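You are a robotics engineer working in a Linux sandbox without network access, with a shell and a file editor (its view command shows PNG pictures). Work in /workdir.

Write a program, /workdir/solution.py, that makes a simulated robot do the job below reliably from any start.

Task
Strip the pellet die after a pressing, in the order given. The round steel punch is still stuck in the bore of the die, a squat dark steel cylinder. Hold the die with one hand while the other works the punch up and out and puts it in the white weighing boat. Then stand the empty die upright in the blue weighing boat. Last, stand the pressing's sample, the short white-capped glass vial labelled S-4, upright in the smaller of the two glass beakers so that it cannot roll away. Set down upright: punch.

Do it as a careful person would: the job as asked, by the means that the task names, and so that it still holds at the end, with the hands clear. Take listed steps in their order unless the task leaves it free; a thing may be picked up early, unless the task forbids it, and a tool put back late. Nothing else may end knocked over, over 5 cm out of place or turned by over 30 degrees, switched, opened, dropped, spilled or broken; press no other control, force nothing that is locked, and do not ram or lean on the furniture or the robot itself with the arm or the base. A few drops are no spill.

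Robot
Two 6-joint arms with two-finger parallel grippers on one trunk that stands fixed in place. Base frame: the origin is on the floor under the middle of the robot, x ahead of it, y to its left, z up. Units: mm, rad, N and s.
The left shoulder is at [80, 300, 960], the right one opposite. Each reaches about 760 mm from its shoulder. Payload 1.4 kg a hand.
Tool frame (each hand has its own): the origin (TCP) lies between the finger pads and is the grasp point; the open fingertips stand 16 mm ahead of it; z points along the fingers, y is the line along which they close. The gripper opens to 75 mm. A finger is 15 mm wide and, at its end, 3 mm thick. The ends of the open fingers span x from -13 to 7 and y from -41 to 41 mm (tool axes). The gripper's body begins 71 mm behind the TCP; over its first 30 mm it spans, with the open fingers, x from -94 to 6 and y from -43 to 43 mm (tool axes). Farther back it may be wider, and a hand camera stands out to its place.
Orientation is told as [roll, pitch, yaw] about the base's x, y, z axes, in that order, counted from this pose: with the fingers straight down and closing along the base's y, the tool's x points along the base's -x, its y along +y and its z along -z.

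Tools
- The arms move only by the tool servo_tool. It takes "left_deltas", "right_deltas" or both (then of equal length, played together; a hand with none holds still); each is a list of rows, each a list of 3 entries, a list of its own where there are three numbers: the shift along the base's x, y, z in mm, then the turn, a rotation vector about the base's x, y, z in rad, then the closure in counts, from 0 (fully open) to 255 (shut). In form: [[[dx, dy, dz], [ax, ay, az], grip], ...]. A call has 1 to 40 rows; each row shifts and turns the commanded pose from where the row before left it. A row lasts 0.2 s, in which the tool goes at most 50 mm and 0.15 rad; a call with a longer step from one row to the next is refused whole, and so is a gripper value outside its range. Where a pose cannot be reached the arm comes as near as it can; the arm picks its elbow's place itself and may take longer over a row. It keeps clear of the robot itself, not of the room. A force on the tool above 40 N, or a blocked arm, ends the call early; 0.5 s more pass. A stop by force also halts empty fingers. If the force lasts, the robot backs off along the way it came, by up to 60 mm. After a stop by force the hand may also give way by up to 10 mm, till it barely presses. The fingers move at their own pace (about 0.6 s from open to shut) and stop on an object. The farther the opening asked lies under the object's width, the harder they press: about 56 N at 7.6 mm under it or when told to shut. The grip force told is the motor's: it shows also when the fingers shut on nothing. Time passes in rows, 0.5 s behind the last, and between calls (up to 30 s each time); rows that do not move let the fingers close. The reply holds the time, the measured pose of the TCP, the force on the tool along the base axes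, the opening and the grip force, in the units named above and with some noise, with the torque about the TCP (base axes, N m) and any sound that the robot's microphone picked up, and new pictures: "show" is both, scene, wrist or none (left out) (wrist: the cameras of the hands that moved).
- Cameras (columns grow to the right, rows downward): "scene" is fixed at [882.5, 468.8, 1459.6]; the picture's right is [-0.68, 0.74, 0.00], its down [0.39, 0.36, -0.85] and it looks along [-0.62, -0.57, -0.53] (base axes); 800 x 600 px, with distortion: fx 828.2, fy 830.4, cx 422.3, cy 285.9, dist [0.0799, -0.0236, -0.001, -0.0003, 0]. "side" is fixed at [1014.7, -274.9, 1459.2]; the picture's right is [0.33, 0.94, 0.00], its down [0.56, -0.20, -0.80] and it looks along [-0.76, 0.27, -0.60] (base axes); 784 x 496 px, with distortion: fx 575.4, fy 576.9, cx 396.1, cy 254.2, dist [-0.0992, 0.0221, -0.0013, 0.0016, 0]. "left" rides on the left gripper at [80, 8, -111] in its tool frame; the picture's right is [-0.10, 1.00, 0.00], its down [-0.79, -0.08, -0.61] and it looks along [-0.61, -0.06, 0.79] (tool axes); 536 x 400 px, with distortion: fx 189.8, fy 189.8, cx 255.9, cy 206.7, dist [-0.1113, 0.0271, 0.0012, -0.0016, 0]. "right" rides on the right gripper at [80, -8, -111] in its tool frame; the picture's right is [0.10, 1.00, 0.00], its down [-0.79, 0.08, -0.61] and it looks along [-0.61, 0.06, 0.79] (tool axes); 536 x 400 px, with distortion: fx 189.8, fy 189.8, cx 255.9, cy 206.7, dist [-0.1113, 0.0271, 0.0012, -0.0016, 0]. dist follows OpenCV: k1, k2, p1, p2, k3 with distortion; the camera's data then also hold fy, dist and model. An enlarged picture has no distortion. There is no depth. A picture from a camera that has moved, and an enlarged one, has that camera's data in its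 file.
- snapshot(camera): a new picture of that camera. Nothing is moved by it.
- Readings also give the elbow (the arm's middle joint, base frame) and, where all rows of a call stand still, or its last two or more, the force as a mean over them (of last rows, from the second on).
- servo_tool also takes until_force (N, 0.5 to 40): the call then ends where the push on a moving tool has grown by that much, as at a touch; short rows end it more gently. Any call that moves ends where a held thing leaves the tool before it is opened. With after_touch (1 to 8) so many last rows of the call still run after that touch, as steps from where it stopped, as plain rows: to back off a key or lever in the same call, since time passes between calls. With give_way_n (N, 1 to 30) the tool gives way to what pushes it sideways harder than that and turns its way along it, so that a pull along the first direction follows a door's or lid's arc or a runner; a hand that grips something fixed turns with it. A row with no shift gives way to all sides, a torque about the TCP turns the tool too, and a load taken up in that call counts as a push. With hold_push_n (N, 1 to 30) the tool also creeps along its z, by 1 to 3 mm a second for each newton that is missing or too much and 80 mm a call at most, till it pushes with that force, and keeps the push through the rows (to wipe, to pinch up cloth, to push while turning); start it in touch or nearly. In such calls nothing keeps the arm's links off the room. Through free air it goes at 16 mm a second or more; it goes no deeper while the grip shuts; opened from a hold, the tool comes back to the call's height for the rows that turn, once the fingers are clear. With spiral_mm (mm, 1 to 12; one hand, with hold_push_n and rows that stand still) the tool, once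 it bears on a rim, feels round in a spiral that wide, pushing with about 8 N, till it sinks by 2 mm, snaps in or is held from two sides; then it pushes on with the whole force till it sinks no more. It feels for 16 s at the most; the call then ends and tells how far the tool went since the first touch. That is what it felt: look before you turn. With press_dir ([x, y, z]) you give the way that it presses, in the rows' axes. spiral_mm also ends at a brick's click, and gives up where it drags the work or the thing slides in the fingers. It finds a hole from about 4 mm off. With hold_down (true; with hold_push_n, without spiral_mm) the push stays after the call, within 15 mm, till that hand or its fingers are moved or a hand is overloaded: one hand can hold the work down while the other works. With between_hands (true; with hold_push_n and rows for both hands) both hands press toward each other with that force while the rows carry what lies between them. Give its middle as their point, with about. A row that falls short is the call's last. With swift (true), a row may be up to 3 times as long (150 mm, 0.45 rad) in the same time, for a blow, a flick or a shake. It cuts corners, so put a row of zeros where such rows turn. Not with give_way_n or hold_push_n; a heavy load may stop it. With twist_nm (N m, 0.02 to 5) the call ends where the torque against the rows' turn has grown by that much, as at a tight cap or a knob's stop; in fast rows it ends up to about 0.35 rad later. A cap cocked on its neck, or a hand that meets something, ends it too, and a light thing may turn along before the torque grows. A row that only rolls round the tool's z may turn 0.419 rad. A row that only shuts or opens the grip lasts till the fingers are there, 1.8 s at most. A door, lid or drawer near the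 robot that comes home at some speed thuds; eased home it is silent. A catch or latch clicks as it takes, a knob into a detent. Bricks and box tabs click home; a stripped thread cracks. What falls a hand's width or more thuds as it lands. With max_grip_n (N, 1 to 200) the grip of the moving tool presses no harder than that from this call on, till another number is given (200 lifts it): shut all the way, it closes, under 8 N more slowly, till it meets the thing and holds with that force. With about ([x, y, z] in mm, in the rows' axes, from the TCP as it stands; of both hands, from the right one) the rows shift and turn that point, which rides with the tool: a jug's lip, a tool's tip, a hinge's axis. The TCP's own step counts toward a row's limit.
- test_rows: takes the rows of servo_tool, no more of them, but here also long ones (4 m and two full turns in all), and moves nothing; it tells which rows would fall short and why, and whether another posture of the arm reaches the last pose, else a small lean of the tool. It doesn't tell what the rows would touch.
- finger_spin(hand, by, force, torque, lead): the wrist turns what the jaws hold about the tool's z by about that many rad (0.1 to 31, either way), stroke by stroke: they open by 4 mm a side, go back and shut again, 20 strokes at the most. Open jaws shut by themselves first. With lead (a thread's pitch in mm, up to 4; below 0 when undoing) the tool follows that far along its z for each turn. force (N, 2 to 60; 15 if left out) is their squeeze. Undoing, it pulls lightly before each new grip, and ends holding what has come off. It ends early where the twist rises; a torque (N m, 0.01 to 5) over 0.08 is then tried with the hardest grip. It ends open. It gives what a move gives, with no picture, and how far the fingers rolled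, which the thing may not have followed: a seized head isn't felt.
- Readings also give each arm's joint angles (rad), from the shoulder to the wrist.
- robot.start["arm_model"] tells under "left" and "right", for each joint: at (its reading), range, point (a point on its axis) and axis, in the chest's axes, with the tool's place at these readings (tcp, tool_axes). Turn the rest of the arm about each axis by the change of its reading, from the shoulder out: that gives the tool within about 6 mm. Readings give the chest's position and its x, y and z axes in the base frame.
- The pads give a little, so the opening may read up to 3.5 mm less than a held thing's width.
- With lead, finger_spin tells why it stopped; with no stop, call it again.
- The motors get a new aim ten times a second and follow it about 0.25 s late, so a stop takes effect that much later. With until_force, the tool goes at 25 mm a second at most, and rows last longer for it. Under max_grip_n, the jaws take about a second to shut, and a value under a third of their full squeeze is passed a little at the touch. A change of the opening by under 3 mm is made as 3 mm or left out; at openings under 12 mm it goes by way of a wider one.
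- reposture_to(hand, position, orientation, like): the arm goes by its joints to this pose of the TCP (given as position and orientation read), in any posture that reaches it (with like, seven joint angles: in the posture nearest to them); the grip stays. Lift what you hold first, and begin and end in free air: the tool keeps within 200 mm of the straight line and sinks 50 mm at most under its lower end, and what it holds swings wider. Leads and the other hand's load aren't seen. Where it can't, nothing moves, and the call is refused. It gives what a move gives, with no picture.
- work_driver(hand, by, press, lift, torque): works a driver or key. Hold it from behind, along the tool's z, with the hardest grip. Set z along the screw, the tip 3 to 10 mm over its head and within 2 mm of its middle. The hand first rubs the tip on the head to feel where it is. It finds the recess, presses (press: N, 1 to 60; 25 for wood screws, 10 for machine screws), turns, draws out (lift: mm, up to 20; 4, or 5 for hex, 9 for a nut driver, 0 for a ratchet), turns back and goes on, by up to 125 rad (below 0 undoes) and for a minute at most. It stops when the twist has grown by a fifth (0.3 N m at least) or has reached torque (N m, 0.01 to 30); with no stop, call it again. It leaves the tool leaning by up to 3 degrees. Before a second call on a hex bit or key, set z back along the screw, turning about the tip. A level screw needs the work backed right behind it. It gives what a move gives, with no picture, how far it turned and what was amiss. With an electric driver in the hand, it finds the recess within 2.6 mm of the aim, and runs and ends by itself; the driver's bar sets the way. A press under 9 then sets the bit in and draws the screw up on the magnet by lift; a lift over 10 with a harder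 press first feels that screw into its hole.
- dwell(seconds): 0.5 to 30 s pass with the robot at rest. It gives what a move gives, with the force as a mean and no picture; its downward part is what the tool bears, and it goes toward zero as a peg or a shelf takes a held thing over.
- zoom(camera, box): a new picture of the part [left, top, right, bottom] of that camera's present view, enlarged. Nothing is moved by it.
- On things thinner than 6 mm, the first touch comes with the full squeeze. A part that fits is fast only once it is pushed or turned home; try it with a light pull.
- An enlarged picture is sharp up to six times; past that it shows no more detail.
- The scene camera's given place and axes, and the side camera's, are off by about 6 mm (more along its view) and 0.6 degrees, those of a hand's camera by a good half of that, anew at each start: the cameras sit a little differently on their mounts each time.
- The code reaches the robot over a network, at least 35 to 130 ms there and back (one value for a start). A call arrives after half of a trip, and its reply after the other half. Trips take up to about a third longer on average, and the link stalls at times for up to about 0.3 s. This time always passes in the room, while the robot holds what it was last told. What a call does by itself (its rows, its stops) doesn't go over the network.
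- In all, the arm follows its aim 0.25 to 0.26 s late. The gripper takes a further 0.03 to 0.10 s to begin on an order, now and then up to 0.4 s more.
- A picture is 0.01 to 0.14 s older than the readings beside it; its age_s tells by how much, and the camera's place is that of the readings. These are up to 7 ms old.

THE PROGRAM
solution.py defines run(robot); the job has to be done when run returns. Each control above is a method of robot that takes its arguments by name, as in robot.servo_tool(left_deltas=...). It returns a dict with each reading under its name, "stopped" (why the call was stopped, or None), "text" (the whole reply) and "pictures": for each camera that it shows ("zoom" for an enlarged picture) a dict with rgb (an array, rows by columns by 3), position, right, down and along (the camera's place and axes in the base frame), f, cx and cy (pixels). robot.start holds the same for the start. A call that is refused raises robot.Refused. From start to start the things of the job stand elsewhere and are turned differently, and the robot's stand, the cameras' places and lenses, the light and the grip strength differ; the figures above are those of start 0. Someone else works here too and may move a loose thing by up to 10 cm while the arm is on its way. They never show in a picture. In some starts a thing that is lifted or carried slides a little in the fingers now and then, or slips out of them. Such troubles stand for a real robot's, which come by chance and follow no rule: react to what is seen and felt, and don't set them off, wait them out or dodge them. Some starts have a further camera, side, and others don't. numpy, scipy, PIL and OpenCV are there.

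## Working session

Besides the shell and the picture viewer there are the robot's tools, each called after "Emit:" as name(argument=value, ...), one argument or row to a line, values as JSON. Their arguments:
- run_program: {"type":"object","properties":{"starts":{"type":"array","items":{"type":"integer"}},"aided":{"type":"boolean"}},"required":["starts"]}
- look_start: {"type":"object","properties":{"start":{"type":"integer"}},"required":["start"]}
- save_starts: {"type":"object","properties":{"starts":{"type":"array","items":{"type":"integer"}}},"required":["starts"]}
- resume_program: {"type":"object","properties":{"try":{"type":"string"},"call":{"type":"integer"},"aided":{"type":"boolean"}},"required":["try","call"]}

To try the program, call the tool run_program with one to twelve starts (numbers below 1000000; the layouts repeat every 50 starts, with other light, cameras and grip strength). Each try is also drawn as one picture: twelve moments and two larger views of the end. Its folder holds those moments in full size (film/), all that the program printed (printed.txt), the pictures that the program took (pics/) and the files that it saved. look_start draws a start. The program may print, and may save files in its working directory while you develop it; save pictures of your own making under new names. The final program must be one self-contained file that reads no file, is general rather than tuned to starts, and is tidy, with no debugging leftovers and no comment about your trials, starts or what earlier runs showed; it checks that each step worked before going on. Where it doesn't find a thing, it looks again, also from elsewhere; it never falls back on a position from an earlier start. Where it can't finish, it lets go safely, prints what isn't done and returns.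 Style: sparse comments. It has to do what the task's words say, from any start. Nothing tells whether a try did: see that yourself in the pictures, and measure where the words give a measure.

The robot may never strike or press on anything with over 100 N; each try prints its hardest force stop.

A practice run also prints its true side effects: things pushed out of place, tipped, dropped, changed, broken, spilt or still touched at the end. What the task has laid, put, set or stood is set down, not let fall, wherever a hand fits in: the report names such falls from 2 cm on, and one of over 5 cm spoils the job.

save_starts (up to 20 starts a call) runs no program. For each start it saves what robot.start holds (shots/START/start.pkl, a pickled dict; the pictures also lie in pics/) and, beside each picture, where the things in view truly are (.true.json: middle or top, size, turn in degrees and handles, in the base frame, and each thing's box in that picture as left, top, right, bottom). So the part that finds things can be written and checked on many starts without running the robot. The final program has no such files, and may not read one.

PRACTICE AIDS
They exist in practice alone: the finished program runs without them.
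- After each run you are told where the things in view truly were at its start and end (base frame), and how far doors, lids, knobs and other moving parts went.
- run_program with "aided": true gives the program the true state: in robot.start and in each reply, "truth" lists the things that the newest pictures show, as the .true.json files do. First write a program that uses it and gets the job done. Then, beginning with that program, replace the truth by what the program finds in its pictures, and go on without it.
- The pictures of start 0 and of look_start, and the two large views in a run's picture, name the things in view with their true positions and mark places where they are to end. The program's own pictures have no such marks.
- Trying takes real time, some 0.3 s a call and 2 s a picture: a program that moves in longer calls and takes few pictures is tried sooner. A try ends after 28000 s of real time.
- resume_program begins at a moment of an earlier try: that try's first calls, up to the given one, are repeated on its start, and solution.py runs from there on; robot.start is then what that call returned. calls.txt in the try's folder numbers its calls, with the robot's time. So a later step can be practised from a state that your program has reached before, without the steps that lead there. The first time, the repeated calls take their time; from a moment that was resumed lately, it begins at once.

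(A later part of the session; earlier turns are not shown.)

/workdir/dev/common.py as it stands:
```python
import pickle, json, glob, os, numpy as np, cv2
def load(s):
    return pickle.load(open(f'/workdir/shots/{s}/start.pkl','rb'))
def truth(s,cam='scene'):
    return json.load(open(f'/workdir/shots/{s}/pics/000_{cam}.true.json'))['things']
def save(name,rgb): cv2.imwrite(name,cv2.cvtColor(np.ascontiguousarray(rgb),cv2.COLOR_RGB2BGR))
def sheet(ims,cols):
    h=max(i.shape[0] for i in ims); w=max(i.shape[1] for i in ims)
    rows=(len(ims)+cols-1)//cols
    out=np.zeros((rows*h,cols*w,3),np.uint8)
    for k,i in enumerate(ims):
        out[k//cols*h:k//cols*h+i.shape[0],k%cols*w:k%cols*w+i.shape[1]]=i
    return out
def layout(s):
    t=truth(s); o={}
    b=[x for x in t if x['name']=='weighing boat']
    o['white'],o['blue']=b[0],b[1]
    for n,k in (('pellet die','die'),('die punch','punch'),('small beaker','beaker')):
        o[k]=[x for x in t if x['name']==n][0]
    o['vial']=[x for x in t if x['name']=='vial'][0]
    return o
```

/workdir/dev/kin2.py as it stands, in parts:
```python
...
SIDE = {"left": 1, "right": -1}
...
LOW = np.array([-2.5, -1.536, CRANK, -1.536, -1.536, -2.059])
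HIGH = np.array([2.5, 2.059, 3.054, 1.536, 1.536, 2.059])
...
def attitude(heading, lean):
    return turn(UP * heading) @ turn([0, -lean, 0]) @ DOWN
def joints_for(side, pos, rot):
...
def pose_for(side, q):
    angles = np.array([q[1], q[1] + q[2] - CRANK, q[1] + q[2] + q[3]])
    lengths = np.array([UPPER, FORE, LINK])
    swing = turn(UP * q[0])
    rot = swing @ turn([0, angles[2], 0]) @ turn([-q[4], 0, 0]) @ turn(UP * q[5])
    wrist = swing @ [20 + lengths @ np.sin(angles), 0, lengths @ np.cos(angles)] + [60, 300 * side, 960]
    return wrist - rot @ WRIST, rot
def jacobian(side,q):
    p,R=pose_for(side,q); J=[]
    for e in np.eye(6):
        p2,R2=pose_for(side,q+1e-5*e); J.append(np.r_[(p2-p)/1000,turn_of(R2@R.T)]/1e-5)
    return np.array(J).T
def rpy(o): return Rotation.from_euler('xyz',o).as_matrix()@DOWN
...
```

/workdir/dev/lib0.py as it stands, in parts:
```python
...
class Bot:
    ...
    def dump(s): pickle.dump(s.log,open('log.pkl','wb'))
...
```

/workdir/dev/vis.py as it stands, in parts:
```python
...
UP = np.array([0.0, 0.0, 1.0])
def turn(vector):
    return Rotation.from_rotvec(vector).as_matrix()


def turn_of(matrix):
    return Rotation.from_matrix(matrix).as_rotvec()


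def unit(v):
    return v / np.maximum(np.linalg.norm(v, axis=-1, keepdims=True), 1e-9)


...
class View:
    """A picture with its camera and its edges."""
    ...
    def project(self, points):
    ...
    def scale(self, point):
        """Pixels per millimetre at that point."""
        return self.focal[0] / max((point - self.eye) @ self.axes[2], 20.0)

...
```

```bash
cd /workdir; cat dev/vis.py; cat solution.py
```

```text
from functools import cached_property
import cv2
import numpy as np
from scipy.spatial.transform import Rotation

BENCH = 860.0
UP = np.array([0.0, 0.0, 1.0])


def turn(vector):
    return Rotation.from_rotvec(vector).as_matrix()


def turn_of(matrix):
    return Rotation.from_matrix(matrix).as_rotvec()


def unit(v):
    return v / np.maximum(np.linalg.norm(v, axis=-1, keepdims=True), 1e-9)


class Lathe:
    """A thing of revolution: profile and rings are (radius, height) pairs."""

    def __init__(self, profile, rings, opaque_from=0.0):
        self.profile = np.array(profile, float)
        self.rings = rings
        self.opaque_from = opaque_from
        self.radius, self.height = self.profile.max(0)
        self.yaws = [0.0]

    def outline(self, eye, pitch=1.5):
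        bearing, distance = np.arctan2(eye[1], eye[0]), np.hypot(eye[0], eye[1])
        points, tangents, self.tags = [], [], []
        for r, z in self.rings:
            a = bearing + np.linspace(0, 2 * np.pi, int(2 * np.pi * r / pitch), endpoint=False)
            points.append(np.c_[r * np.cos(a), r * np.sin(a), np.full_like(a, z)])
            tangents.append(np.c_[-np.sin(a), np.cos(a), 0 * a]); self.tags += [f'ring{r},{z}'] * len(a)
        for (r0, z0), (r1, z1) in zip(self.profile, self.profile[1:]):
            if z1 - z0 < 3:
                continue
            slope = (r1 - r0) / (z1 - z0)
            grazing = (r0 + slope * (eye[2] - z0)) / max(distance, 1e-6)
            if abs(grazing) > 0.95:
                continue
            z = np.arange(z0 + pitch / 2, z1, pitch * 0.7)
            r = r0 + slope * (z - z0)
            for a in bearing + np.array([1, -1]) * np.arccos(grazing):
                points.append(np.c_[r * np.cos(a), r * np.sin(a), z])
                tangents.append(np.tile([slope * np.cos(a), slope * np.sin(a), 1], (len(z), 1))); self.tags += [f'side{r0},{z0}'] * len(z)
        points, tangents = np.vstack(points), np.vstack(tangents)
        seen = ~self.hides(points, eye); self.tags = np.array(self.tags)[seen]
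        return points[seen], tangents[seen]

    def hides(self, points, eye):
        steps = np.arange(1.0, 70.0, 1.5)[None, :, None]
        q = points[:, None] + steps * unit(eye - points)[:, None]
        wall = np.interp(q[..., 2], self.profile[:, 1], self.profile[:, 0], left=0, right=0)
        return ((np.hypot(q[..., 0], q[..., 1]) < wall - 0.15) & (q[..., 2] > self.opaque_from)).any(1)


class Boat:
    """A square weighing boat, known by the two edges of its rim."""
    radius, height = 45.0, 20.0
    yaws = np.radians(np.arange(0, 90, 6))
    edges = ((35.0, 12.2, 19.6), (32.5, 10.4, 20.2))

    def outline(self, eye, pitch=1.5):
        points, tangents, self.tags = [], [], []
        for half, corner, z in self.edges:
            flat = half - corner
            y = np.arange(-flat, flat, pitch)
            a = np.arange(0, np.pi / 2, pitch / corner)
            p = np.r_[np.c_[np.full_like(y, half), y], flat + corner * np.c_[np.cos(a), np.sin(a)]]
            t = np.r_[np.tile([0, 1], (len(y), 1)), np.c_[-np.sin(a), np.cos(a)]]
            for k in range(4):
                quarter = turn(UP * k * np.pi / 2)
                points.append(np.c_[p, np.full(len(p), z)] @ quarter.T)
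                tangents.append(np.c_[t, np.zeros(len(t))] @ quarter.T); self.tags += [f'flat{half}'] * len(y) + [f'corner{half}'] * len(a)
        self.tags = np.array(self.tags)
        return np.vstack(points), np.vstack(tangents)


LOADED = Lathe([(26, 0), (26, 39.7), (20, 43.8), (14.2, 43.81), (14.2, 50.8), (17, 50.81), (17, 58), (16, 59)],
               [(26, 0), (26, 39.7), (20, 43.8), (17, 50.81), (16.8, 58.4)])
VIAL = Lathe([(13.5, 1), (13.5, 43), (10, 47), (10, 51), (12.1, 51.01), (12.1, 62), (11, 63)],
             [(13.1, 0.6), (12, 51.01), (11.9, 62.5)], opaque_from=51)
BEAKER = Lathe([(27.05, 1), (27.05, 72)], [(26.4, 1.0), (28, 75.5)], opaque_from=99)
BOAT = Boat()


class View:
    """A picture with its camera and its edges."""

    def __init__(self, picture):
        self.rgb = picture["rgb"]
        self.eye = np.array(picture["position"], float)
        self.axes = np.array([picture["right"], picture["down"], picture["along"]], float)
        self.focal = np.array([picture["f"], picture.get("fy", picture["f"])])
        self.centre = np.array([picture["cx"], picture["cy"]])
        self.dist = picture.get("dist")
        self.size = np.array(self.rgb.shape[1::-1])

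    def project(self, points):
        q = (points - self.eye) @ self.axes.T
        xy = q[..., :2] / np.maximum(q[..., 2:], 1.0)
        if self.dist is not None:
            k1, k2, p1, p2, _ = self.dist
            x, y = np.clip(xy[..., 0], -3, 3), np.clip(xy[..., 1], -3, 3)
            r2 = x * x + y * y
            gain = 1 + k1 * np.minimum(r2, 3) + k2 * np.minimum(r2, 3) ** 2
            xy = np.stack([x * gain + 2 * p1 * x * y + p2 * (r2 + 2 * x * x),
                           y * gain + 2 * p2 * x * y + p1 * (r2 + 2 * y * y)], -1)
        return xy * self.focal + self.centre

    def scale(self, point):
        """Pixels per millimetre at that point."""
        return self.focal[0] / max((point - self.eye) @ self.axes[2], 20.0)

    def shows(self, uv, margin=3):
        return ((uv >= margin) & (uv < self.size - 1 - margin)).all(-1)

    @cached_property
    def gradient(self):
        image = cv2.GaussianBlur(np.log(self.rgb.astype(np.float32) + 40), (0, 0), 0.9)
        return [cv2.Sobel(image, cv2.CV_32F, 1 - k, k, scale=1 / 8) for k in (0, 1)]

    @cached_property
    def noise(self):
        gx, gy = self.gradient
        return float(np.sqrt(np.percentile((gx * gx + gy * gy).sum(2), 35))) + 5e-4

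    @cached_property
    def field(self):
        """Edge direction as a doubled angle, of length near 1 on any clear edge."""
        gx, gy = self.gradient
        xx, yy, xy = ((a * b).sum(2) for a, b in ((gx, gx), (gy, gy), (gx, gy)))
        return np.dstack([xx - yy, 2 * xy]) / (xx + yy + (3 * self.noise) ** 2)[..., None]

    def trace(self, points, tangents):
        """Picture places and unit normals of outline points."""
        uv = self.project(points)
        t = unit(self.project(points + 0.1 * tangents) - uv)
        return uv, np.stack([-t[..., 1], t[..., 0]], -1)

    def nearest_edges(self, uv, normal, width):
        """Offset along each normal of the likeliest edge, and how clear it is."""
        step = max(0.5, width / 6)
        offsets = np.arange(-15, 16) * step
        along = normal[:, ::-1] * [1, -1]
        line = uv[:, None] + offsets[None, :, None] * normal[:, None]
        across = beside = 0
        for shift in (-1.5, 0, 1.5):
            grid = (line + shift * along[:, None]).astype(np.float32)
            gx, gy = (cv2.remap(g, grid, None, cv2.INTER_LINEAR) for g in self.gradient)
            across = across + (gx * normal[:, None, :1] + gy * normal[:, None, 1:]) / 3
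            beside = beside + (gx * along[:, None, :1] + gy * along[:, None, 1:]) / 3
        g, b = np.linalg.norm(across, axis=2), np.linalg.norm(beside, axis=2)
        clear = (g * g / (g * g + 10 * b * b + (2.5 * self.noise) ** 2))[:, 1:-1]
        before, here, after = g[:, :-2], g[:, 1:-1], g[:, 2:]
        peak = (here >= before) & (here > after)
        rank = peak * clear * here ** 0.25 * np.exp(-0.5 * (offsets[1:-1] / width) ** 2)
        pick = np.arange(len(uv)), rank.argmax(1)
        bend = np.minimum(before[pick] - 2 * here[pick] + after[pick], -1e-9)
        fine = np.clip(0.5 * (before[pick] - after[pick]) / bend, -0.5, 0.5)
        return offsets[1:-1][pick[1]] + fine * step, (peak * clear)[pick]


class Sighting:
    def __init__(self, pos, rot, score=0.0):
        self.pos, self.rot, self.score = np.array(pos, float), rot, score


def refine(view, shape, seed, prior, spread, start=2.5):
    """Fit the shape's outline to the picture's edges; spread holds the prior's six deviations."""
    pos, rot = seed.pos.copy(), seed.rot.copy()
    px = view.scale(pos)
    stiffness = np.diag(1 / np.square(spread))
    last = max(0.9, 0.35 * px)
    for width in np.r_[np.geomspace(max(start * px, 1.5 * last), last, 7), last, last]:
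        local, tangents = shape.outline(rot.T @ (view.eye - pos))
        arm = local @ rot.T
        uv, normal = view.trace(pos + arm, tangents @ rot.T)
        seen = view.shows(uv)
        if seen.sum() < 20:
            return Sighting(pos, rot)
        arm, uv, normal = arm[seen], uv[seen], normal[seen]
        offset, clear = view.nearest_edges(uv, normal, width)
        slope = np.stack([((view.project(pos + arm + 0.1 * e) - uv) * normal).sum(1) * 10 for e in np.eye(3)], 1)
        jacobian = np.c_[slope, np.cross(arm, slope)]
        lag = np.r_[prior.pos - pos, turn_of(prior.rot @ rot.T)]
        step = np.zeros(6)
        for _ in range(4):
            weight = clear / (1 + ((offset - jacobian @ step) / (0.7 * width)) ** 2) ** 2
            weighted = jacobian.T * weight * 0.3 / width ** 2
            step = np.linalg.solve(weighted @ jacobian + stiffness, weighted @ offset + stiffness @ lag)
        pos, rot = pos + step[:3], turn(step[3:]) @ rot
    fits = clear * np.exp(-0.5 * ((offset - jacobian @ step) / last) ** 2)
    out = Sighting(pos, rot, fits.sum() / max(len(fits), 0.75 * len(local)))
    out.dbg = (uv + normal * (jacobian @ step)[:, None], normal, offset - jacobian @ step, clear, shape.tags[seen], px, np.sqrt(np.diag(np.linalg.inv(weighted @ jacobian + stiffness))))
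    return out


def sweep(view, shape, places, rot, blur, yaws=None):
    """How well the outline matches at each place, best over the yaws; the places lie close together."""
    middle = places.mean(0)
    px = view.scale(middle)
    key = round(max(0.7, blur * px), 1)
    cache = view.__dict__.setdefault("blurred", {})
    if key not in cache:
        cache[key] = cv2.GaussianBlur(view.field, (0, 0), key)
    best, best_yaw = np.full(len(places), -1.0), np.zeros(len(places))
    spots = view.project(places)
    for yaw in shape.yaws if yaws is None else yaws:
        turned = rot @ turn(UP * yaw)
        local, tangents = shape.outline(turned.T @ (view.eye - middle), pitch=3.5)
        uv, n = view.trace(middle + local @ turned.T, tangents @ turned.T)
        grid = (spots[:, None] + uv - view.project(middle)).astype(np.float32)
        found = cv2.remap(cache[key], grid, None, cv2.INTER_LINEAR)
        score = found.reshape(len(places), -1) @ np.c_[n[:, 0] ** 2 - n[:, 1] ** 2, 2 * n[:, 0] * n[:, 1]].ravel() / len(uv)
        best_yaw[score > best] = yaw
        best = np.maximum(best, score)
    return best, best_yaw


def peaks(places, scores, count, apart):
    order, chosen = np.argsort(-scores)[:4000], []
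    while len(order) and len(chosen) < count:
        chosen.append(order[0])
        order = order[np.linalg.norm(places[order] - places[order[0]], axis=1) > apart]
    return chosen


def search(view, shape, prior, spread, reach, depths=(0,), yaws=None, count=4):
    """Find the shape within reach (mm, across the line of sight) of the prior."""
    ray = unit(prior.pos - view.eye)
    side = unit(np.cross(ray, view.axes[1]))
    steps = np.arange(-reach, reach + 0.1, 1.5)
    a, b = (m.reshape(-1, 1) for m in np.meshgrid(steps, steps))
    sheet = a * side + b * np.cross(ray, side)
    places = [prior.pos + sheet + d * ray for d in depths]
    scores, yaw = map(np.concatenate, zip(*(sweep(view, shape, p, prior.rot, 0.8, yaws) for p in places)))
    places = np.vstack(places)
    found = []
    for k in peaks(places, scores, count, 5):
        seed = Sighting(places[k], prior.rot @ turn(UP * yaw[k]))
        found.append(refine(view, shape, seed, Sighting(prior.pos, seed.rot), spread))
    return max(found, key=lambda s: s.score)
import sys; sys.path.insert(0,'/workdir/dev')
from kin2 import *
import pickle
D=np.radians
def run(robot):
    rng=np.random.default_rng(1)
    st=robot.start; cmd={h:(np.array(st[h+'_position']),rpy(st[h+'_orientation'])) for h in SIDE}
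    log=[]
    def go(tg,n,hold=1):
        a={}
        for h,(p,R) in tg.items():
            p0,R0=cmd[h]; a[h+'_deltas']=[[((p-p0)/n).tolist(),(turn_of(R@R0.T)/n).tolist(),0]]*n+[[[0,0,0],[0,0,0],0]]*hold
            cmd[h]=(p,R)
        r=robot.servo_tool(**a); log.append((dict(cmd),{k:v for k,v in r.items() if k not in('truth','pictures')}))
    go({h:(cmd[h][0]+[0,0,100],attitude(0,D(10))) for h in SIDE},5)
    for x,z,t in ((350,1030,30),(480,1030,45),(600,1030,50)):
        go({h:(np.array([x,300.*s,z]),attitude(0,D(t))) for h,s in SIDE.items()},10)
        q0={h:joints_for(s,*cmd[h]) for h,s in SIDE.items()}
        for k in range(4):
            sg=rng.choice([-1,1],6); sg[2]=-sg[1] if k%2 else sg[1]
            for a in (0.05,0.06,0.05,0.04,0.03,0.02,0.01,0,-.02,-.04):
                go({h:pose_for(s,q0[h]+a*sg*[1,.7,1,1,1,1]) for h,s in SIDE.items()},3 if a==0.05 else 1)
            r=robot.dwell(seconds=1.5); log.append((dict(cmd),{k:v for k,v in r.items() if k not in('truth','pictures')}))
    pickle.dump(log,open('log.pkl','wb'))
```

View /workdir/start0/pics/000_scene.png

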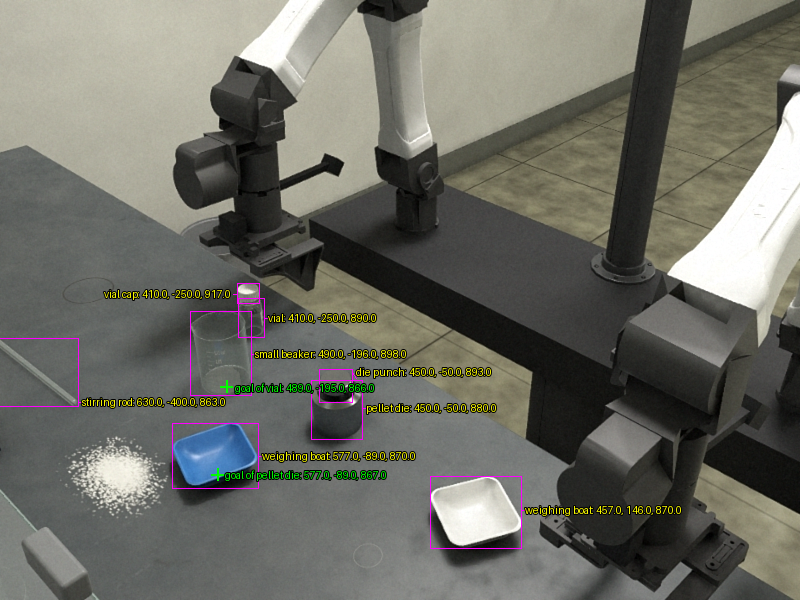

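```bash
cd /workdir/dev; cat > an6.py <<'E'
from kin2 import *
import pickle
np.set_printoptions(precision=1,suppress=True,linewidth=200)
for s in (1,11):
    log=pickle.load(open(f'../runs/006_start{s}/log.pkl','rb'))
    for h in ('left',):
        prev=None
        for i,(cmd,r) in enumerate(log):
            qc=joints_for(SIDE[h],*cmd[h]); qm=joints_for(SIDE[h],np.array(r[h+'_position']),rpy(r[h+'_orientation']))
            J=jacobian(SIDE[h],qm); tau=J.T@np.r_[r[h+'_force'],r[h+'_moment']]
            if s==1 and (i<25 or 92<i<116): print(i,'dq',(qc-prev)*1000 if prev is not None else '', 'lag',(qc-qm)*1000,'tau',np.round(tau,2)*10,'dp',cmd[h][0]-r[h+'_position'])
            prev=qc
    for h in SIDE:
        L=[];T=[]
        for cmd,r in log[1:]:
            qc=joints_for(SIDE[h],*cmd[h]); qm=joints_for(SIDE[h],np.array(r[h+'_position']),rpy(r[h+'_orientation']))
            L.append(qc-qm); T.append(jacobian(SIDE[h],qm).T@np.r_[r[h+'_force'],r[h+'_moment']])
        L=np.array(L);T=np.array(T)
        print(s,h,'kp',np.array([np.polyfit(L[:,j],T[:,j],1)[0] for j in range(6)]),'corr',np.array([np.corrcoef(L[:,j],T[:,j])[0,1] for j in range(6)])*100)
        for k in range(3):
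            seg=L[k*45:(k+1)*45]; print('   lag p10',np.percentile(seg,8,0)*1000,'p90',np.percentile(seg,92,0)*1000)
E
python an6.py
```

```text
0 dq  lag [  4.4 -12.3  -8.3   7.   -5.4   2.4] tau [-2.5  3.5 -0.1 -2.9 -1.1 -0.2] dp [-0.1  0.7  6. ]
1 dq [   0.9 -493.   383.6 -239.7   -0.1    0.8] lag [ 2.3 -5.4  2.2 -3.4  0.9  2. ] tau [ -1.5  -6.2 -17.5 -10.3  -0.7  -0.9] dp [0.  0.9 1. ]
2 dq [-50.  35.  50.  50. -50. -50.] lag [-2.1  1.5  7.6  6.1 -8.3  2.4] tau [ -0.3  -6.4 -12.9  -6.1  -0.1  -0.6] dp [-3.2 -1.7 -2.9]
3 dq [-10.   7.  10.  10. -10. -10.] lag [-4.5  5.8  1.3  9.9 -7.3 -3.6] tau [ 0.7 -2.9 -3.7 -1.2  0.8  0.4] dp [-2.7 -2.4 -2.2]
4 dq [ 10.  -7. -10. -10.  10.  10.] lag [ 2.7 -2.5 -7.8 -0.8  0.4  7.5] tau [-0.8  1.7  3.3  1.8 -0.6 -0.3] dp [1.8 1.  3. ]
5 dq [ 10.  -7. -10. -10.  10.  10.] lag [  7.4  -4.7 -12.4  -1.1   1.6   6.5] tau [-4.7  7.6  7.5  0.3 -3.5 -1.6] dp [2.9 2.4 5. ]
6 dq [ 10.  -7. -10. -10.  10.  10.] lag [  6.7  -6.5 -12.1  -1.5  -0.9   9.9] tau [-1.2  2.1  4.8  3.  -1.1 -0.7] dp [2.7 2.  5.5]
7 dq [ 10.  -7. -10. -10.  10.  10.] lag [  9.8  -6.9 -10.1  -3.6   1.2  15. ] tau [-4.3  3.6  7.9  4.5 -3.1 -0.7] dp [2.6 3.5 5.2]
8 dq [ 10.  -7. -10. -10.  10.  10.] lag [  7.9  -7.6 -10.   -0.6   4.4  10.4] tau [-6.5  3.1  1.1 -1.  -4.3 -1.3] dp [1.7 3.4 5.3]
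9 dq [ 10.  -7. -10. -10.  10.  10.] lag [ 8.1 -9.  -6.2 -4.4  2.6  9.7] tau [-4.9  4.7  7.   2.7 -3.2 -0.7] dp [1.6 3.2 4.8]
10 dq [ 20. -14. -20. -20.  20.  20.] lag [ 5.9 -8.2 -0.8 -3.2  1.7  4.7] tau [ -2.8  -5.1 -15.3  -8.9  -1.2  -0.9] dp [0.1 2.2 2.9]
11 dq [ 20. -14. -20. -20.  20.  20.] lag [ 5.  -9.2 -9.2 -6.7  4.6  8.7] tau [-3.6  6.2  5.7  0.9 -2.8 -0.8] dp [2.  2.7 6.6]
12 dq [0. 0. 0. 0. 0. 0.] lag [ 5.  -9.4 -8.2 -7.5  4.6  8.7] tau [-3.7  6.5  7.1  2.1 -2.7 -0.9] dp [2.  2.7 6.4]
13 dq [ 10.  63. -10. -10.  10. -90.] lag [  5.4   6.6 -10.    1.1   0.8   2.8] tau [-1.9  4.9  7.5  3.3 -1.3  0.1] dp [1.9 2.1 1.4]
14 dq [ 10.   7. -10. -10.  10. -10.] lag [  3.8   7.1 -14.7   1.1   5.9  -3.9] tau [-2.8  2.   8.4  6.7 -1.8 -0. ] dp [2.8 2.2 2.9]
15 dq [-10.  -7.  10.  10. -10.  10.] lag [-0.6  0.8 -7.4 11.1 -2.5  2.6] tau [0.9 2.8 4.2 1.3 0.4 0.2] dp [-1.1 -0.5  1.2]
16 dq [-10.  -7.  10.  10. -10.  10.] lag [-2.9 -4.  -0.9 13.  -3.3  4.3] tau [ 1.7 -3.3 -6.8 -4.6  1.3 -0.6] dp [-3.  -1.4  0.2]
17 dq [-10.  -7.  10.  10. -10.  10.] lag [-4.7 -6.5  1.2 12.8 -5.9  7.3] tau [ 3.3 -2.9 -7.5 -5.2  1.8 -0.1] dp [-3.5 -2.2  0.3]
18 dq [-10.  -7.  10.  10. -10.  10.] lag [-5.3 -8.9  5.  10.9 -2.1  4.3] tau [  4.3  -3.6 -10.8  -7.6   2.3  -0.4] dp [-4.  -1.9 -0.2]
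19 dq [-10.  -7.  10.  10. -10.  10.] lag [-5.  -6.8  1.2 11.8 -6.9  9.7] tau [  6.1  -4.  -10.8  -7.3   3.7   0.4] dp [-3.4 -2.2  0.5]
20 dq [-10.  -7.  10.  10. -10.  10.] lag [-3.9 -6.2  5.   7.6 -6.1 10.4] tau [  2.9  -5.5 -12.   -7.1   2.1   0.1] dp [-3.1 -1.7 -0.6]
21 dq [-20. -14.  20.  20. -20.  20.] lag [-5.  -6.7  4.2  7.7 -2.3  4.2] tau [  1.4  -6.4 -15.2  -8.9   0.9  -0.6] dp [-3.1 -1.6 -0.2]
22 dq [-20. -14.  20.  20. -20.  20.] lag [-2.3 -8.4  5.4  5.6 -8.   5. ] tau [  2.2  -3.8 -10.1  -6.2   1.3  -0.1] dp [-3.  -1.6  0. ]
23 dq [0. 0. 0. 0. 0. 0.] lag [-2.3 -8.   4.7  5.9 -8.   5. ] tau [  1.4  -4.  -15.8 -11.4   0.9   0.1] dp [-2.9 -1.6  0.1]
24 dq [-10.  63.  10. -90.  90.  10.] lag [-3.3 11.3 -1.  -0.6  7.5  8.4] tau [ 2.3 -4.7 -4.5  0.1  0.7  0. ] dp [ 1.   0.6 -2.6]
93 dq [ 10.   7.  10.  10. -10.  10.] lag [ 1.9 10.3  5.4  7.  -7.3  5. ] tau [-1.3 -8.4 -7.6 -3.6 -0.1 -0.2] dp [-2.4 -0.2 -8.1]
94 dq [-10.  -7. -10. -10.  10. -10.] lag [-2.2  1.5  0.1 -2.7  0.6 -1.3] tau [ 5.1  9.4 23.5 17.4  1.3  0.1] dp [ 0.6 -1.1 -0.5]
95 dq [-10.  -7. -10. -10.  10. -10.] lag [-4.7 -3.8 -6.  -1.9  4.5 -4.3] tau [ 5.8  8.9  3.6 -0.4  1.2  0.8] dp [ 1.5 -1.8  4.5]
96 dq [-10.  -7. -10. -10.  10. -10.] lag [ -4.  -10.5 -12.2  -3.5   4.8  -1. ] tau [-3.  16.1 25.6 16.8 -1.1 -0.4] dp [ 2.8 -1.3 10.6]
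97 dq [-10.  -7. -10. -10.  10. -10.] lag [ -3.8 -13.  -14.1  -0.9   2.5  -0.3] tau [ 4.1 11.4 13.9  7.9  1.2  0.7] dp [ 2.3 -1.6 12.3]
98 dq [-10.  -7. -10. -10.  10. -10.] lag [ -4.3 -16.7 -11.4  -5.6   3.3  -2.6] tau [ 3.2  9.9  4.3 -0.1  0.6  0.4] dp [ 2.3 -1.9 14. ]
99 dq [-10.  -7. -10. -10.  10. -10.] lag [ -5.1 -15.2  -7.6  -2.9   5.1  -0.1] tau [-0.  10.2  9.8  4.9 -0.7 -0. ] dp [ 0.9 -1.9 11.4]
100 dq [-20. -14. -20. -20.  20. -20.] lag [ -3.8 -17.6  -2.3  -7.8   3.4  -1.2] tau [ 1.7 13.6 14.1  7.7  0.   0.7] dp [ 0.3 -1.6 11.5]
101 dq [-20. -14. -20. -20.  20. -20.] lag [ -6.7 -13.3 -10.5  -6.   10.5  -3.2] tau [2.5 9.8 8.4 4.  0.9 0.7] dp [ 1.1 -2.1 12.6]
102 dq [0. 0. 0. 0. 0. 0.] lag [ -6.5 -13.5  -9.1  -7.2  10.3  -3.1] tau [-2.4  6.3  5.9  3.  -0.7 -0. ] dp [ 1.1 -2.  12.3]
103 dq [ 90.  -7.  90. -10. -90.  90.] lag [ 2.4 -6.5 -6.1  3.3 -6.9  3. ] tau [ 5.9 12.9 19.1 11.8  1.9  0.8] dp [-0.1  0.3  5.4]
104 dq [ 10.  -7.  10. -10. -10.  10.] lag [  3.2 -12.5   3.3  -7.6  -4.8   4.1] tau [-3.   9.5 13.   7.5 -0.6 -0.8] dp [-0.1  1.1  6.3]
105 dq [-10.   7. -10.  10.  10. -10.] lag [-1.4 -5.  -6.4  2.7  3.2 -5. ] tau [ 6.1 -2.9 -5.5 -3.5  1.8  1.2] dp [ 0.2 -0.4  4.8]
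106 dq [-10.   7. -10.  10.  10. -10.] lag [ -5.7   2.1 -17.7  14.2   6.   -2.1] tau [ 7.8  8.4 10.3  5.8  2.1  0.9] dp [ 0.6 -2.1  3.9]
107 dq [-10.   7. -10.  10.  10. -10.] lag [ -3.1   8.8 -19.9  16.9   5.   -1.8] tau [-0.4  4.8  9.5  6.6 -0.4  0.5] dp [ 0.9 -0.9  0.9]
108 dq [-10.   7. -10.  10.  10. -10.] lag [ -2.1   7.4 -10.4   9.1   2.6  -1.4] tau [ 3.1  8.4 16.6 11.3  0.8  0.6] dp [ 0.6 -0.8 -1. ]
109 dq [-10.   7. -10.  10.  10. -10.] lag [-4.2 10.5 -9.8 11.6  4.9 -2. ] tau [ 4.3  8.2 19.7 14.3  0.9  0.4] dp [ 0.3 -1.5 -3.3]
110 dq [-10.   7. -10.  10.  10. -10.] lag [ -2.3  15.8 -18.1  19.6   3.3  -2.7] tau [-0.4 10.2 28.5 21.4 -0.6  0.7] dp [ 0.5 -0.8 -3.9]
111 dq [-20.  14. -20.  20.  20. -20.] lag [ -2.8  17.9 -19.   20.4   6.4  -4.5] tau [-1.   4.4 12.9  9.8 -0.8  0.2] dp [ 0.6 -0.7 -4.7]
112 dq [-20.  14. -20.  20.  20. -20.] lag [ -3.   13.4 -16.2  14.7   8.5  -6.6] tau [ 6.5  6.1 14.2 10.4  1.9  1. ] dp [ 0.8 -0.5 -2.7]
113 dq [0. 0. 0. 0. 0. 0.] lag [ -3.   13.  -15.6  14.5   8.5  -6.6] tau [ 1.8  5.  14.4 11.2  0.2  0.6] dp [ 0.7 -0.5 -2.7]
114 dq [-10.   7.  90. -90. -90.  90.] lag [ -1.8  11.5   0.6  -4.3 -12.5   7. ] tau [-0.5 -6.7 -4.4 -0.9 -0.1 -0.8] dp [ 1.  -2.8 -5.5]
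115 dq [-10.   7.  10. -10. -10.  10.] lag [ -2.2  16.   -0.6  -2.1 -12.6   8.1] tau [-0.9 -9.2 -5.4 -0.9 -0.1 -0.3] dp [ 0.9 -3.  -7.8]
1 left kp [ -64.9   -6.8 -111.4   24.9    0.    -4.2] corr [-75.5 -10.6 -76.3  25.6   0.1 -44. ]
   lag p10 [ -4.8  -8.6 -14.7  -4.4  -8.3  -5.4] p90 [ 7.5  7.1  4.8 12.3  4.8  9.8]
   lag p10 [ -3.7  -9.8 -15.2  -5.5  -6.8  -6. ] p90 [ 4.8 11.5  4.7 14.5  7.3  7.8]
   lag p10 [ -4.9 -17.1 -18.2  -7.7  -8.9  -6.3] p90 [ 6.2 13.5  5.8 15.9  9.4  6.2]
1 right kp [-44.2  -1.3 -96.4  30.4  -5.1  -4.6] corr [-53.6  -2.  -75.7  31.2 -20.8 -51.6]
   lag p10 [ -1.7 -10.3 -14.8  -7.4  -9.   -6.4] p90 [ 7.8  7.3  5.8 11.3  3.4  6.7]
   lag p10 [ -4.5  -9.2 -15.1  -9.1  -6.5  -7.5] p90 [ 4.9 10.8  8.2 10.1  5.8  6. ]
   lag p10 [ -3.4 -15.9 -18.7  -8.1  -9.5  -7.3] p90 [ 6.3 15.   8.2 15.3  6.4  5.7]
11 left kp [-65.7 -19.7 -98.2  14.4   0.1  -5.8] corr [-75.  -28.  -66.6  14.8   0.4 -49.2]
   lag p10 [ -5.3 -10.3 -13.2  -9.1  -9.2  -9.1] p90 [5.  6.  6.  8.3 5.1 6.1]
   lag p10 [ -8.6  -6.8 -13.2 -11.4  -6.9  -9.8] p90 [ 2.8 13.3  5.8  8.2 10.1  4.1]
   lag p10 [ -6.7 -14.9 -15.8  -9.8  -6.8  -8.8] p90 [ 4.7 14.   5.1 10.6  8.9  4.7]
11 right kp [-48.6 -11.2 -84.2  16.3  -2.3  -3.7] corr [-58.4 -18.2 -70.6  18.4  -8.2 -36. ]
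   lag p10 [ -2.8 -10.5 -10.9 -12.9  -9.3  -6.3] p90 [ 8.9  4.2 10.4  5.3  2.   7.6]
   lag p10 [ -3.7 -11.8  -8.7 -14.   -6.8  -8.3] p90 [ 7.  10.2 11.9  3.9  5.2  7.1]
   lag p10 [ -5.6 -16.  -10.7 -14.1  -9.2  -8. ] p90 [ 5.6 12.1 13.8  7.2  7.2  5.5]
```

```bash
cd /workdir/dev; cat > v1.py <<'E'
from common import *
ims=[]
for s in (1,3,11):
    log=pickle.load(open(f'../runs/005_start{s}/log.pkl','rb'))
    if s==1: print([(e['tag'],e['cam'],e['pic']['rgb'].shape[:2],round(e['pic']['f'])) for e in log])
    ims+=[e['pic']['rgb'] for e in log if e['tag']=='fingers'][:2]
d=load(0); ims+= [d['pictures']['left']['rgb'],d['pictures']['right']['rgb']]
save('a.png',sheet(ims,2))
E
python v1.py
```

```text
[('home', 'left', (400, 536), 190), ('fingers', 'left', (396, 536), 604), ('home', 'right', (400, 536), 190), ('fingers', 'right', (396, 536), 604), ('home', 'scene', (600, 800), 646), ('die', 'scene', (602, 800), 4746), ('white', 'scene', (602, 800), 5079), ('blue', 'scene', (602, 800), 4348), ('vial', 'scene', (602, 800), 4406), ('beaker', 'scene', (602, 800), 3903), ('home', 'side', (496, 784), 488), ('die', 'side', (501, 784), 3867), ('white', 'side', (501, 784), 3280), ('blue', 'side', (501, 784), 3983), ('vial', 'side', (501, 784), 4233), ('beaker', 'side', (501, 784), 4294), ('die_full', 'right', (400, 536), 190), ('die', 'right', (396, 536), 384), ('blue_full', 'right', (400, 536), 190), ('blue', 'right', (396, 536), 391), ('beaker_full', 'right', (400, 536), 190), ('beaker', 'right', (396, 536), 482), ('vial_full', 'right', (400, 536), 190), ('vial', 'right', (396, 536), 477), ('white_full', 'left', (400, 536), 190), ('white', 'left', (396, 536), 364), ('die_full', 'left', (400, 536), 190), ('die', 'left', (396, 536), 373)]
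```

View /workdir/dev/a.png

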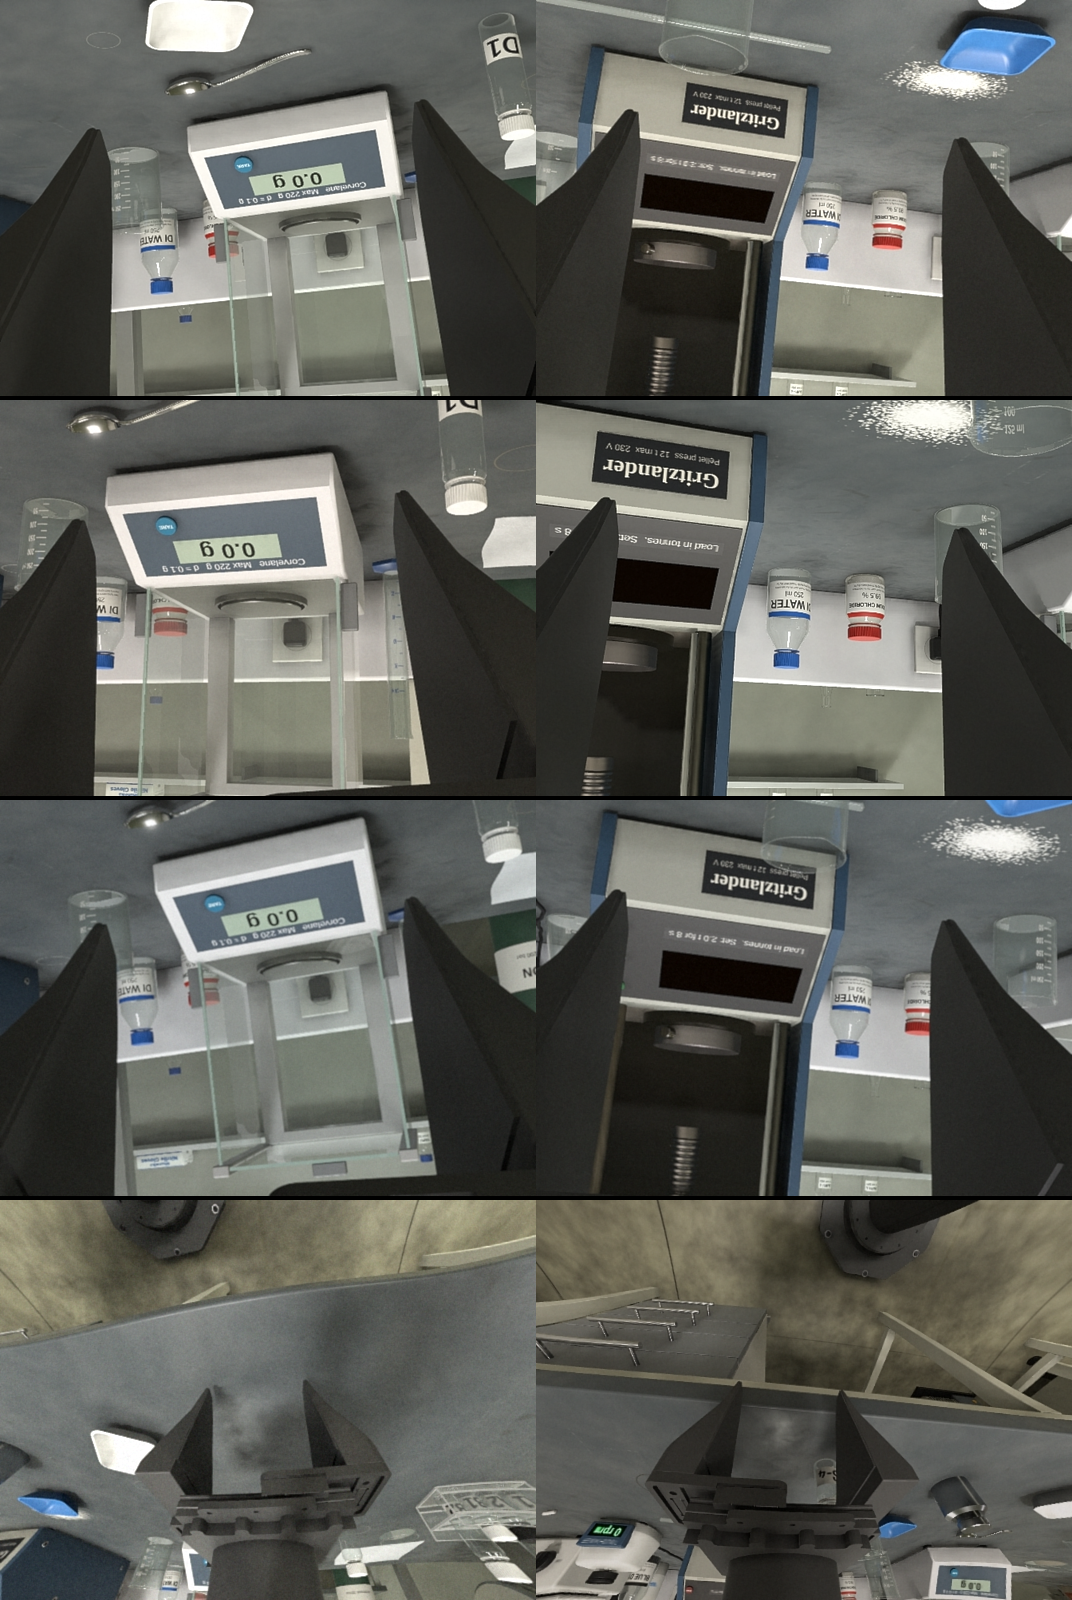

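```bash
cd /workdir/dev; cat > ctl.py <<'E'
from kin2 import *
PLAY = np.array([0.004, 0.008, 0.007, 0.007, 0.005, 0.005])
STIFFNESS = np.array([80.0, 80.0, 80.0, 10.0, 10.0, 10.0])
OPEN = 75.0


class Hand:
    def __init__(self, name, reading):
        self.name, self.side = name, SIDE[name]
        self.error = np.zeros(6)
        self.doubt = np.diag(np.square([0.015, 0.015, 0.015, 0.04, 0.04, 0.04]))
        self.mount = np.zeros(3)
        self.slack = np.zeros(6)
        self.opening = OPEN
        self.note(reading)
        self.aim = self.read.copy()
        self.looked_at = self.read.copy()

    def note(self, reading):
        self.read = joints_for(self.side, np.array(reading[self.name + "_position"]), rpy(reading[self.name + "_orientation"]))
        self.width = reading[self.name + "_width"]

    @property
    def pose(self):
        return pose_for(self.side, self.read + self.error)

    def aims(self, waypoints, speed, push=None):
        """Joint aims, one a row, that lead through the waypoints in spite of the joints' play."""
        path = [self.pose]
        for pos, rot in waypoints:
            p0, r0 = path[-1]
            spin = turn_of(rot @ r0.T)
            count = int(np.ceil(max(np.linalg.norm(pos - p0) / speed, np.linalg.norm(spin) * 330 / speed, 1e-3)))
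            path += [(p0 + t * (pos - p0), turn(t * spin) @ r0) for t in np.linspace(0, 1, count + 1)[1:]]
        joints = [joints_for(self.side, *pose) - self.error for pose in path]
        bias = self.aim - self.read - PLAY * self.slack
        extra = np.zeros(6) if push is None else jacobian(self.side, self.read)[:3].T @ push / STIFFNESS
        aims = []
        for k in range(1, len(joints)):
            step = joints[k] - joints[k - 1]
            self.slack = np.clip(self.slack + np.sign(step) * np.maximum(np.abs(step) - 0.001, 0) / 0.0015, -1, 1)
            aims.append(joints[k] + bias + PLAY * self.slack + extra * k / (len(joints) - 1))
        return aims

    def rows(self, aims):
        rows = []
        for aim in aims:
            (p0, r0), (p1, r1) = pose_for(self.side, self.aim), pose_for(self.side, aim)
            shift, spin = p1 - p0, turn_of(r1 @ r0.T)
            count = int(max(np.linalg.norm(shift) / 49, np.linalg.norm(spin) / 0.147)) + 1
            rows += [[(shift / count).tolist(), (spin / count).tolist(), self.closure]] * count
            self.aim = aim
        return rows

    @property
    def closure(self):
        return int(round(255 * (1 - np.clip(self.opening, 0, OPEN) / OPEN)))


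class Rig:
    def __init__(self, robot):
        self.robot = robot
        self.hands = [Hand(name, robot.start) for name in SIDE]
        self.left, self.right = self.hands
        self.log = []

    def play(self, rows, **options):
        length = max(map(len, rows.values()))
        for hand, own in rows.items():
            own += [[[0, 0, 0], [0, 0, 0], hand.closure]] * (length - len(own))
        for k in range(0, length, 40):
            reply = self.robot.servo_tool(**{hand.name + "_deltas": own[k:k + 40] for hand, own in rows.items()}, **options)
            for hand in self.hands:
                hand.note(reply)
            self.reply = reply
            self.log.append(dict(kind='move', aim={h.name: h.aim.copy() for h in self.hands}, read={h.name: h.read.copy() for h in self.hands}, r={k: v for k, v in reply.items() if k not in ('pictures',)}))
            if reply["stopped"]:
                print("STOP", reply["stopped"])
                for hand in rows:
                    hand.aim = hand.read.copy()
                return False
        return True

    def move(self, paths, speed=35.0):
        return self.play({hand: hand.rows(hand.aims(path, speed)) for hand, path in paths.items()})

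    def reach(self, paths, speed=35.0, within=1.5, tries=5):
        self.move(paths, speed)
        for n in range(tries):
            off = {hand: path[-1:] for hand, path in paths.items()
                   if np.linalg.norm(hand.pose[0] - path[-1][0]) > within or np.linalg.norm(turn_of(hand.pose[1] @ path[-1][1].T)) > 0.012 * within}
            if not off:
                break
            self.move(off, speed)
        return n

    def grip(self, hand, opening, force=None):
        hand.opening = opening
        self.play({hand: hand.rows([hand.aim])}, **({} if force is None else {"max_grip_n": force}))
        return hand.width

    def picture(self, camera, box=None):
        if box is None:
            return self.robot.snapshot(camera=camera)["pictures"][camera]
        return self.robot.zoom(camera=camera, box=[int(round(b)) for b in box])["pictures"]["zoom"]
E
cat > t1.py <<'E'
from ctl import *
from common import *
d=load(0); v=View(d['pictures']['scene']); w=View(d['pictures']['side'])
for name,vv in (('scene',v),('side',w)):
  for side in (1,-1):
    for ax in (0,1):
      best=[]
      for p in ([480,100*side,1030],[520,0,1050],[500,200*side,1080]):
        p=np.array(p,float); ray=unit(p-vv.eye)
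        for sg in (1,-1):
          for a in np.radians(np.arange(0,360,10)):
            e=sg*ray; z=unit(np.cross(e,UP)); z=turn(e*a)@z
            R=np.array([e,np.cross(z,e),z]).T if ax==0 else np.array([np.cross(e,z),e,z]).T
            q=joints_for(side,p,R); m=min((q-LOW).min(),(HIGH-q).min())
            best.append((round(m,2),p.tolist(),sg,np.round(q,2).tolist(),vv.project(p).round().tolist()))
      print(name,side,ax,max(best))
E
python t1.py
```

```text
scene 1 0 (np.float64(1.2), [480.0, 100.0, 1030.0], 1, [-0.45, 0.07, 1.82, 0.34, 0.2, -0.84], [424.0, 377.0])
scene 1 1 (np.float64(1.27), [520.0, 0.0, 1050.0], -1, [-0.69, 0.27, 1.79, -0.2, 0.22, 0.57], [306.0, 331.0])
scene -1 0 (np.float64(0.98), [500.0, -200.0, 1080.0], 1, [0.45, 0.13, 1.6, 0.56, -0.49, -0.61], [186.0, 218.0])
scene -1 1 (np.float64(1.0), [500.0, -200.0, 1080.0], -1, [0.29, 0.03, 1.67, 0.54, -0.36, 0.84], [186.0, 218.0])
side 1 0 (np.float64(0.77), [500.0, 200.0, 1080.0], 1, [-0.49, 0.28, 1.38, 0.77, 0.73, 0.3], [609.0, 194.0])
side 1 1 (np.float64(0.86), [500.0, 200.0, 1080.0], 1, [-0.38, 0.1, 1.58, 0.68, 0.65, -1.16], [609.0, 194.0])
side -1 0 (np.float64(1.27), [520.0, 0.0, 1050.0], 1, [0.44, 0.32, 1.64, 0.05, 0.27, 0.75], [476.0, 251.0])
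side -1 1 (np.float64(1.3), [520.0, 0.0, 1050.0], 1, [0.59, 0.27, 1.68, 0.04, 0.13, -0.75], [476.0, 251.0])
```

```bash
cd /workdir; cat > solution.py <<'E'
import sys; sys.path.insert(0,'/workdir/dev')
from ctl import *
import pickle
D=np.radians
def run(robot):
    rig=Rig(robot); L,R=rig.hands
    rig.move({h:[(h.pose[0]+[0,0,100],attitude(0,D(10)))] for h in rig.hands})
    n=rig.reach({h:[(np.array([340,330*h.side,1060.]),attitude(0,D(40)))] for h in rig.hands}); print(n)
    v=View(robot.start['pictures']['scene']); pics=[]
    for q in ([-0.45, 0.07, 1.82, 0.34, 0.2, -0.84],[-0.69, 0.27, 1.79, -0.2, 0.22, 0.57]):
        T=pose_for(1,np.array(q))
        for op in (75,24):
            L.opening=op
            n=rig.reach({L:[T]}); print(n,L.pose[0]-T[0],L.width)
            c=v.project(T[0]+T[1]@[-10,0,-50]); 
            pics.append((rig.picture('scene',[c[0]-160,c[1]-120,c[0]+160,c[1]+120]),L.pose,L.width))
    for k in range(8):
        T=(np.array([430,150,1000.])+np.random.uniform(-30,30,3),attitude(D(np.random.uniform(-60,0)),D(50)))
        n=rig.reach({L:[T]},within=1.2,tries=8); print(n,(L.pose[0]-T[0]).round(1))
    pickle.dump((pics,rig.log),open('log.pkl','wb'))
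E
```

```text
(no output)
```

Emit:
run_program(
  starts=[0],
)

```text
start 0: the program ran to its end; ended at 43 s after 44 calls; force stops 0; side effects: none; picture: runs/007_start0/film.png
truly, at the start (base frame, mm): pellet die middle [450.0, -50.0, 880.0], turned -90.0 degrees; die punch middle [450.0, -50.0, 893.0], turned -90.0 degrees; weighing boat middle [457.0, 146.0, 870.0], turned 62.0 degrees; weighing boat middle [577.0, -89.0, 870.0], turned -108.0 degrees; vial middle [410.0, -250.0, 890.0], turned -90.0 degrees; small beaker middle [490.0, -196.0, 898.0], turned 132.0 degrees; vial cap middle [410.0, -250.0, 917.0], turned -90.0 degrees; tall vial middle [650.0, 400.0, 908.0], turned -90.0 degrees; vial cap middle [650.0, 400.0, 953.0], turned -90.0 degrees; teaspoon middle [640.0, 180.0, 867.0], turned -86.0 degrees; stirring rod middle [630.0, -400.0, 863.0], turned -88.0 degrees; tall vial middle [650.0, 577.0, 911.0], turned -80.0 degrees; vial cap middle [650.0, 577.0, 956.0], turned -80.0 degrees; balance tare button middle [752.0, 150.0, 917.0], slid to -0.0 (shut 0.0, open 2.0); vial middle [650.0, 608.0, 893.0], turned -88.0 degrees; vial cap middle [650.0, 608.0, 920.0], turned -88.0 degrees
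truly, at the end (base frame, mm): pellet die middle [450.0, -50.0, 880.0], turned -90.0 degrees; die punch middle [450.0, -50.0, 893.0], turned -90.0 degrees; weighing boat middle [457.0, 146.0, 870.0], turned 62.0 degrees; weighing boat middle [577.0, -89.0, 870.0], turned -108.0 degrees; vial middle [410.0, -250.0, 890.0], turned -90.0 degrees; small beaker middle [490.0, -196.0, 898.0], turned 132.0 degrees; vial cap middle [410.0, -250.0, 917.0], turned -90.0 degrees; teaspoon middle [640.0, 180.0, 867.0], turned -86.0 degrees; balance tare button middle [752.0, 150.0, 917.0], slid to -0.0 (shut 0.0, open 2.0); vial cap middle [650.0, 400.0, 953.0], turned -90.0 degrees; stirring rod middle [630.0, -400.0, 863.0], turned -88.0 degrees; tall vial middle [650.0, 400.0, 908.0], turned -90.0 degrees; large beaker middle [820.0, -10.0, 907.0], turned -90.0 degrees
truly, parts that move: balance tare button slides from 0 (shut) to 2 (open) mm: -0 at the start, -0 to -0 on the way, -0 at the end; pellet press power button slides from 0 (shut) to 2 (open) mm: -0 at the start, -0 to -0 on the way, -0 at the end; pellet press release button slides from 0 (shut) to 2 (open) mm: -0 at the start, -0 to -0 on the way, -0 at the end; balance right door slides from 0 (shut) to 150 (open) mm: 0 at the start, 0 to 0 on the way, 0 at the end
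4
1 [ 0.71290142 -0.12944436 -0.59314972] 74.9
2 [0.61290142 0.77055564 0.50685028] 24.5
0 [-0.62378703 -0.61621748  0.84394299] 74.9
1 [ 0.57621297 -0.11621748  0.54394299] 24.5
7 [-0.2  0.7 -0.2]
2 [0.1 0.  0.2]
1 [ 0.2 -0.1 -0.2]
5 [-0.4  0.5  0.2]
1 [ 0.2 -0.4 -0.5]
0 [-0.6  0.5 -0.4]
0 [0.2 0.9 0.6]
1 [ 0.7 -0.5  0.4]
```

```bash
cd /workdir/dev; cat > v2.py <<'E'
from common import *
from ctl import *
pics,log=pickle.load(open('../runs/007_start0/log.pkl','rb'))
ims=[]
for pic,(p,R),w in pics:
    v=View(pic); im=(255*(pic['rgb']/255.)**0.55).astype(np.uint8).copy()
    for k,c in enumerate(((255,0,0),(0,255,0),(0,0,255))):
        a,b=v.project(np.array([p,p+20*R[:,k]])).astype(int); cv2.line(im,tuple(a.tolist()),tuple(b.tolist()),c,1)
    print(v.scale(p))
    ims.append(im)
save('a.png',sheet(ims,2))
E
python v2.py
```

```text
3.005576609408463
3.010089034525638
2.9132594066501523
2.9168466583262735
```

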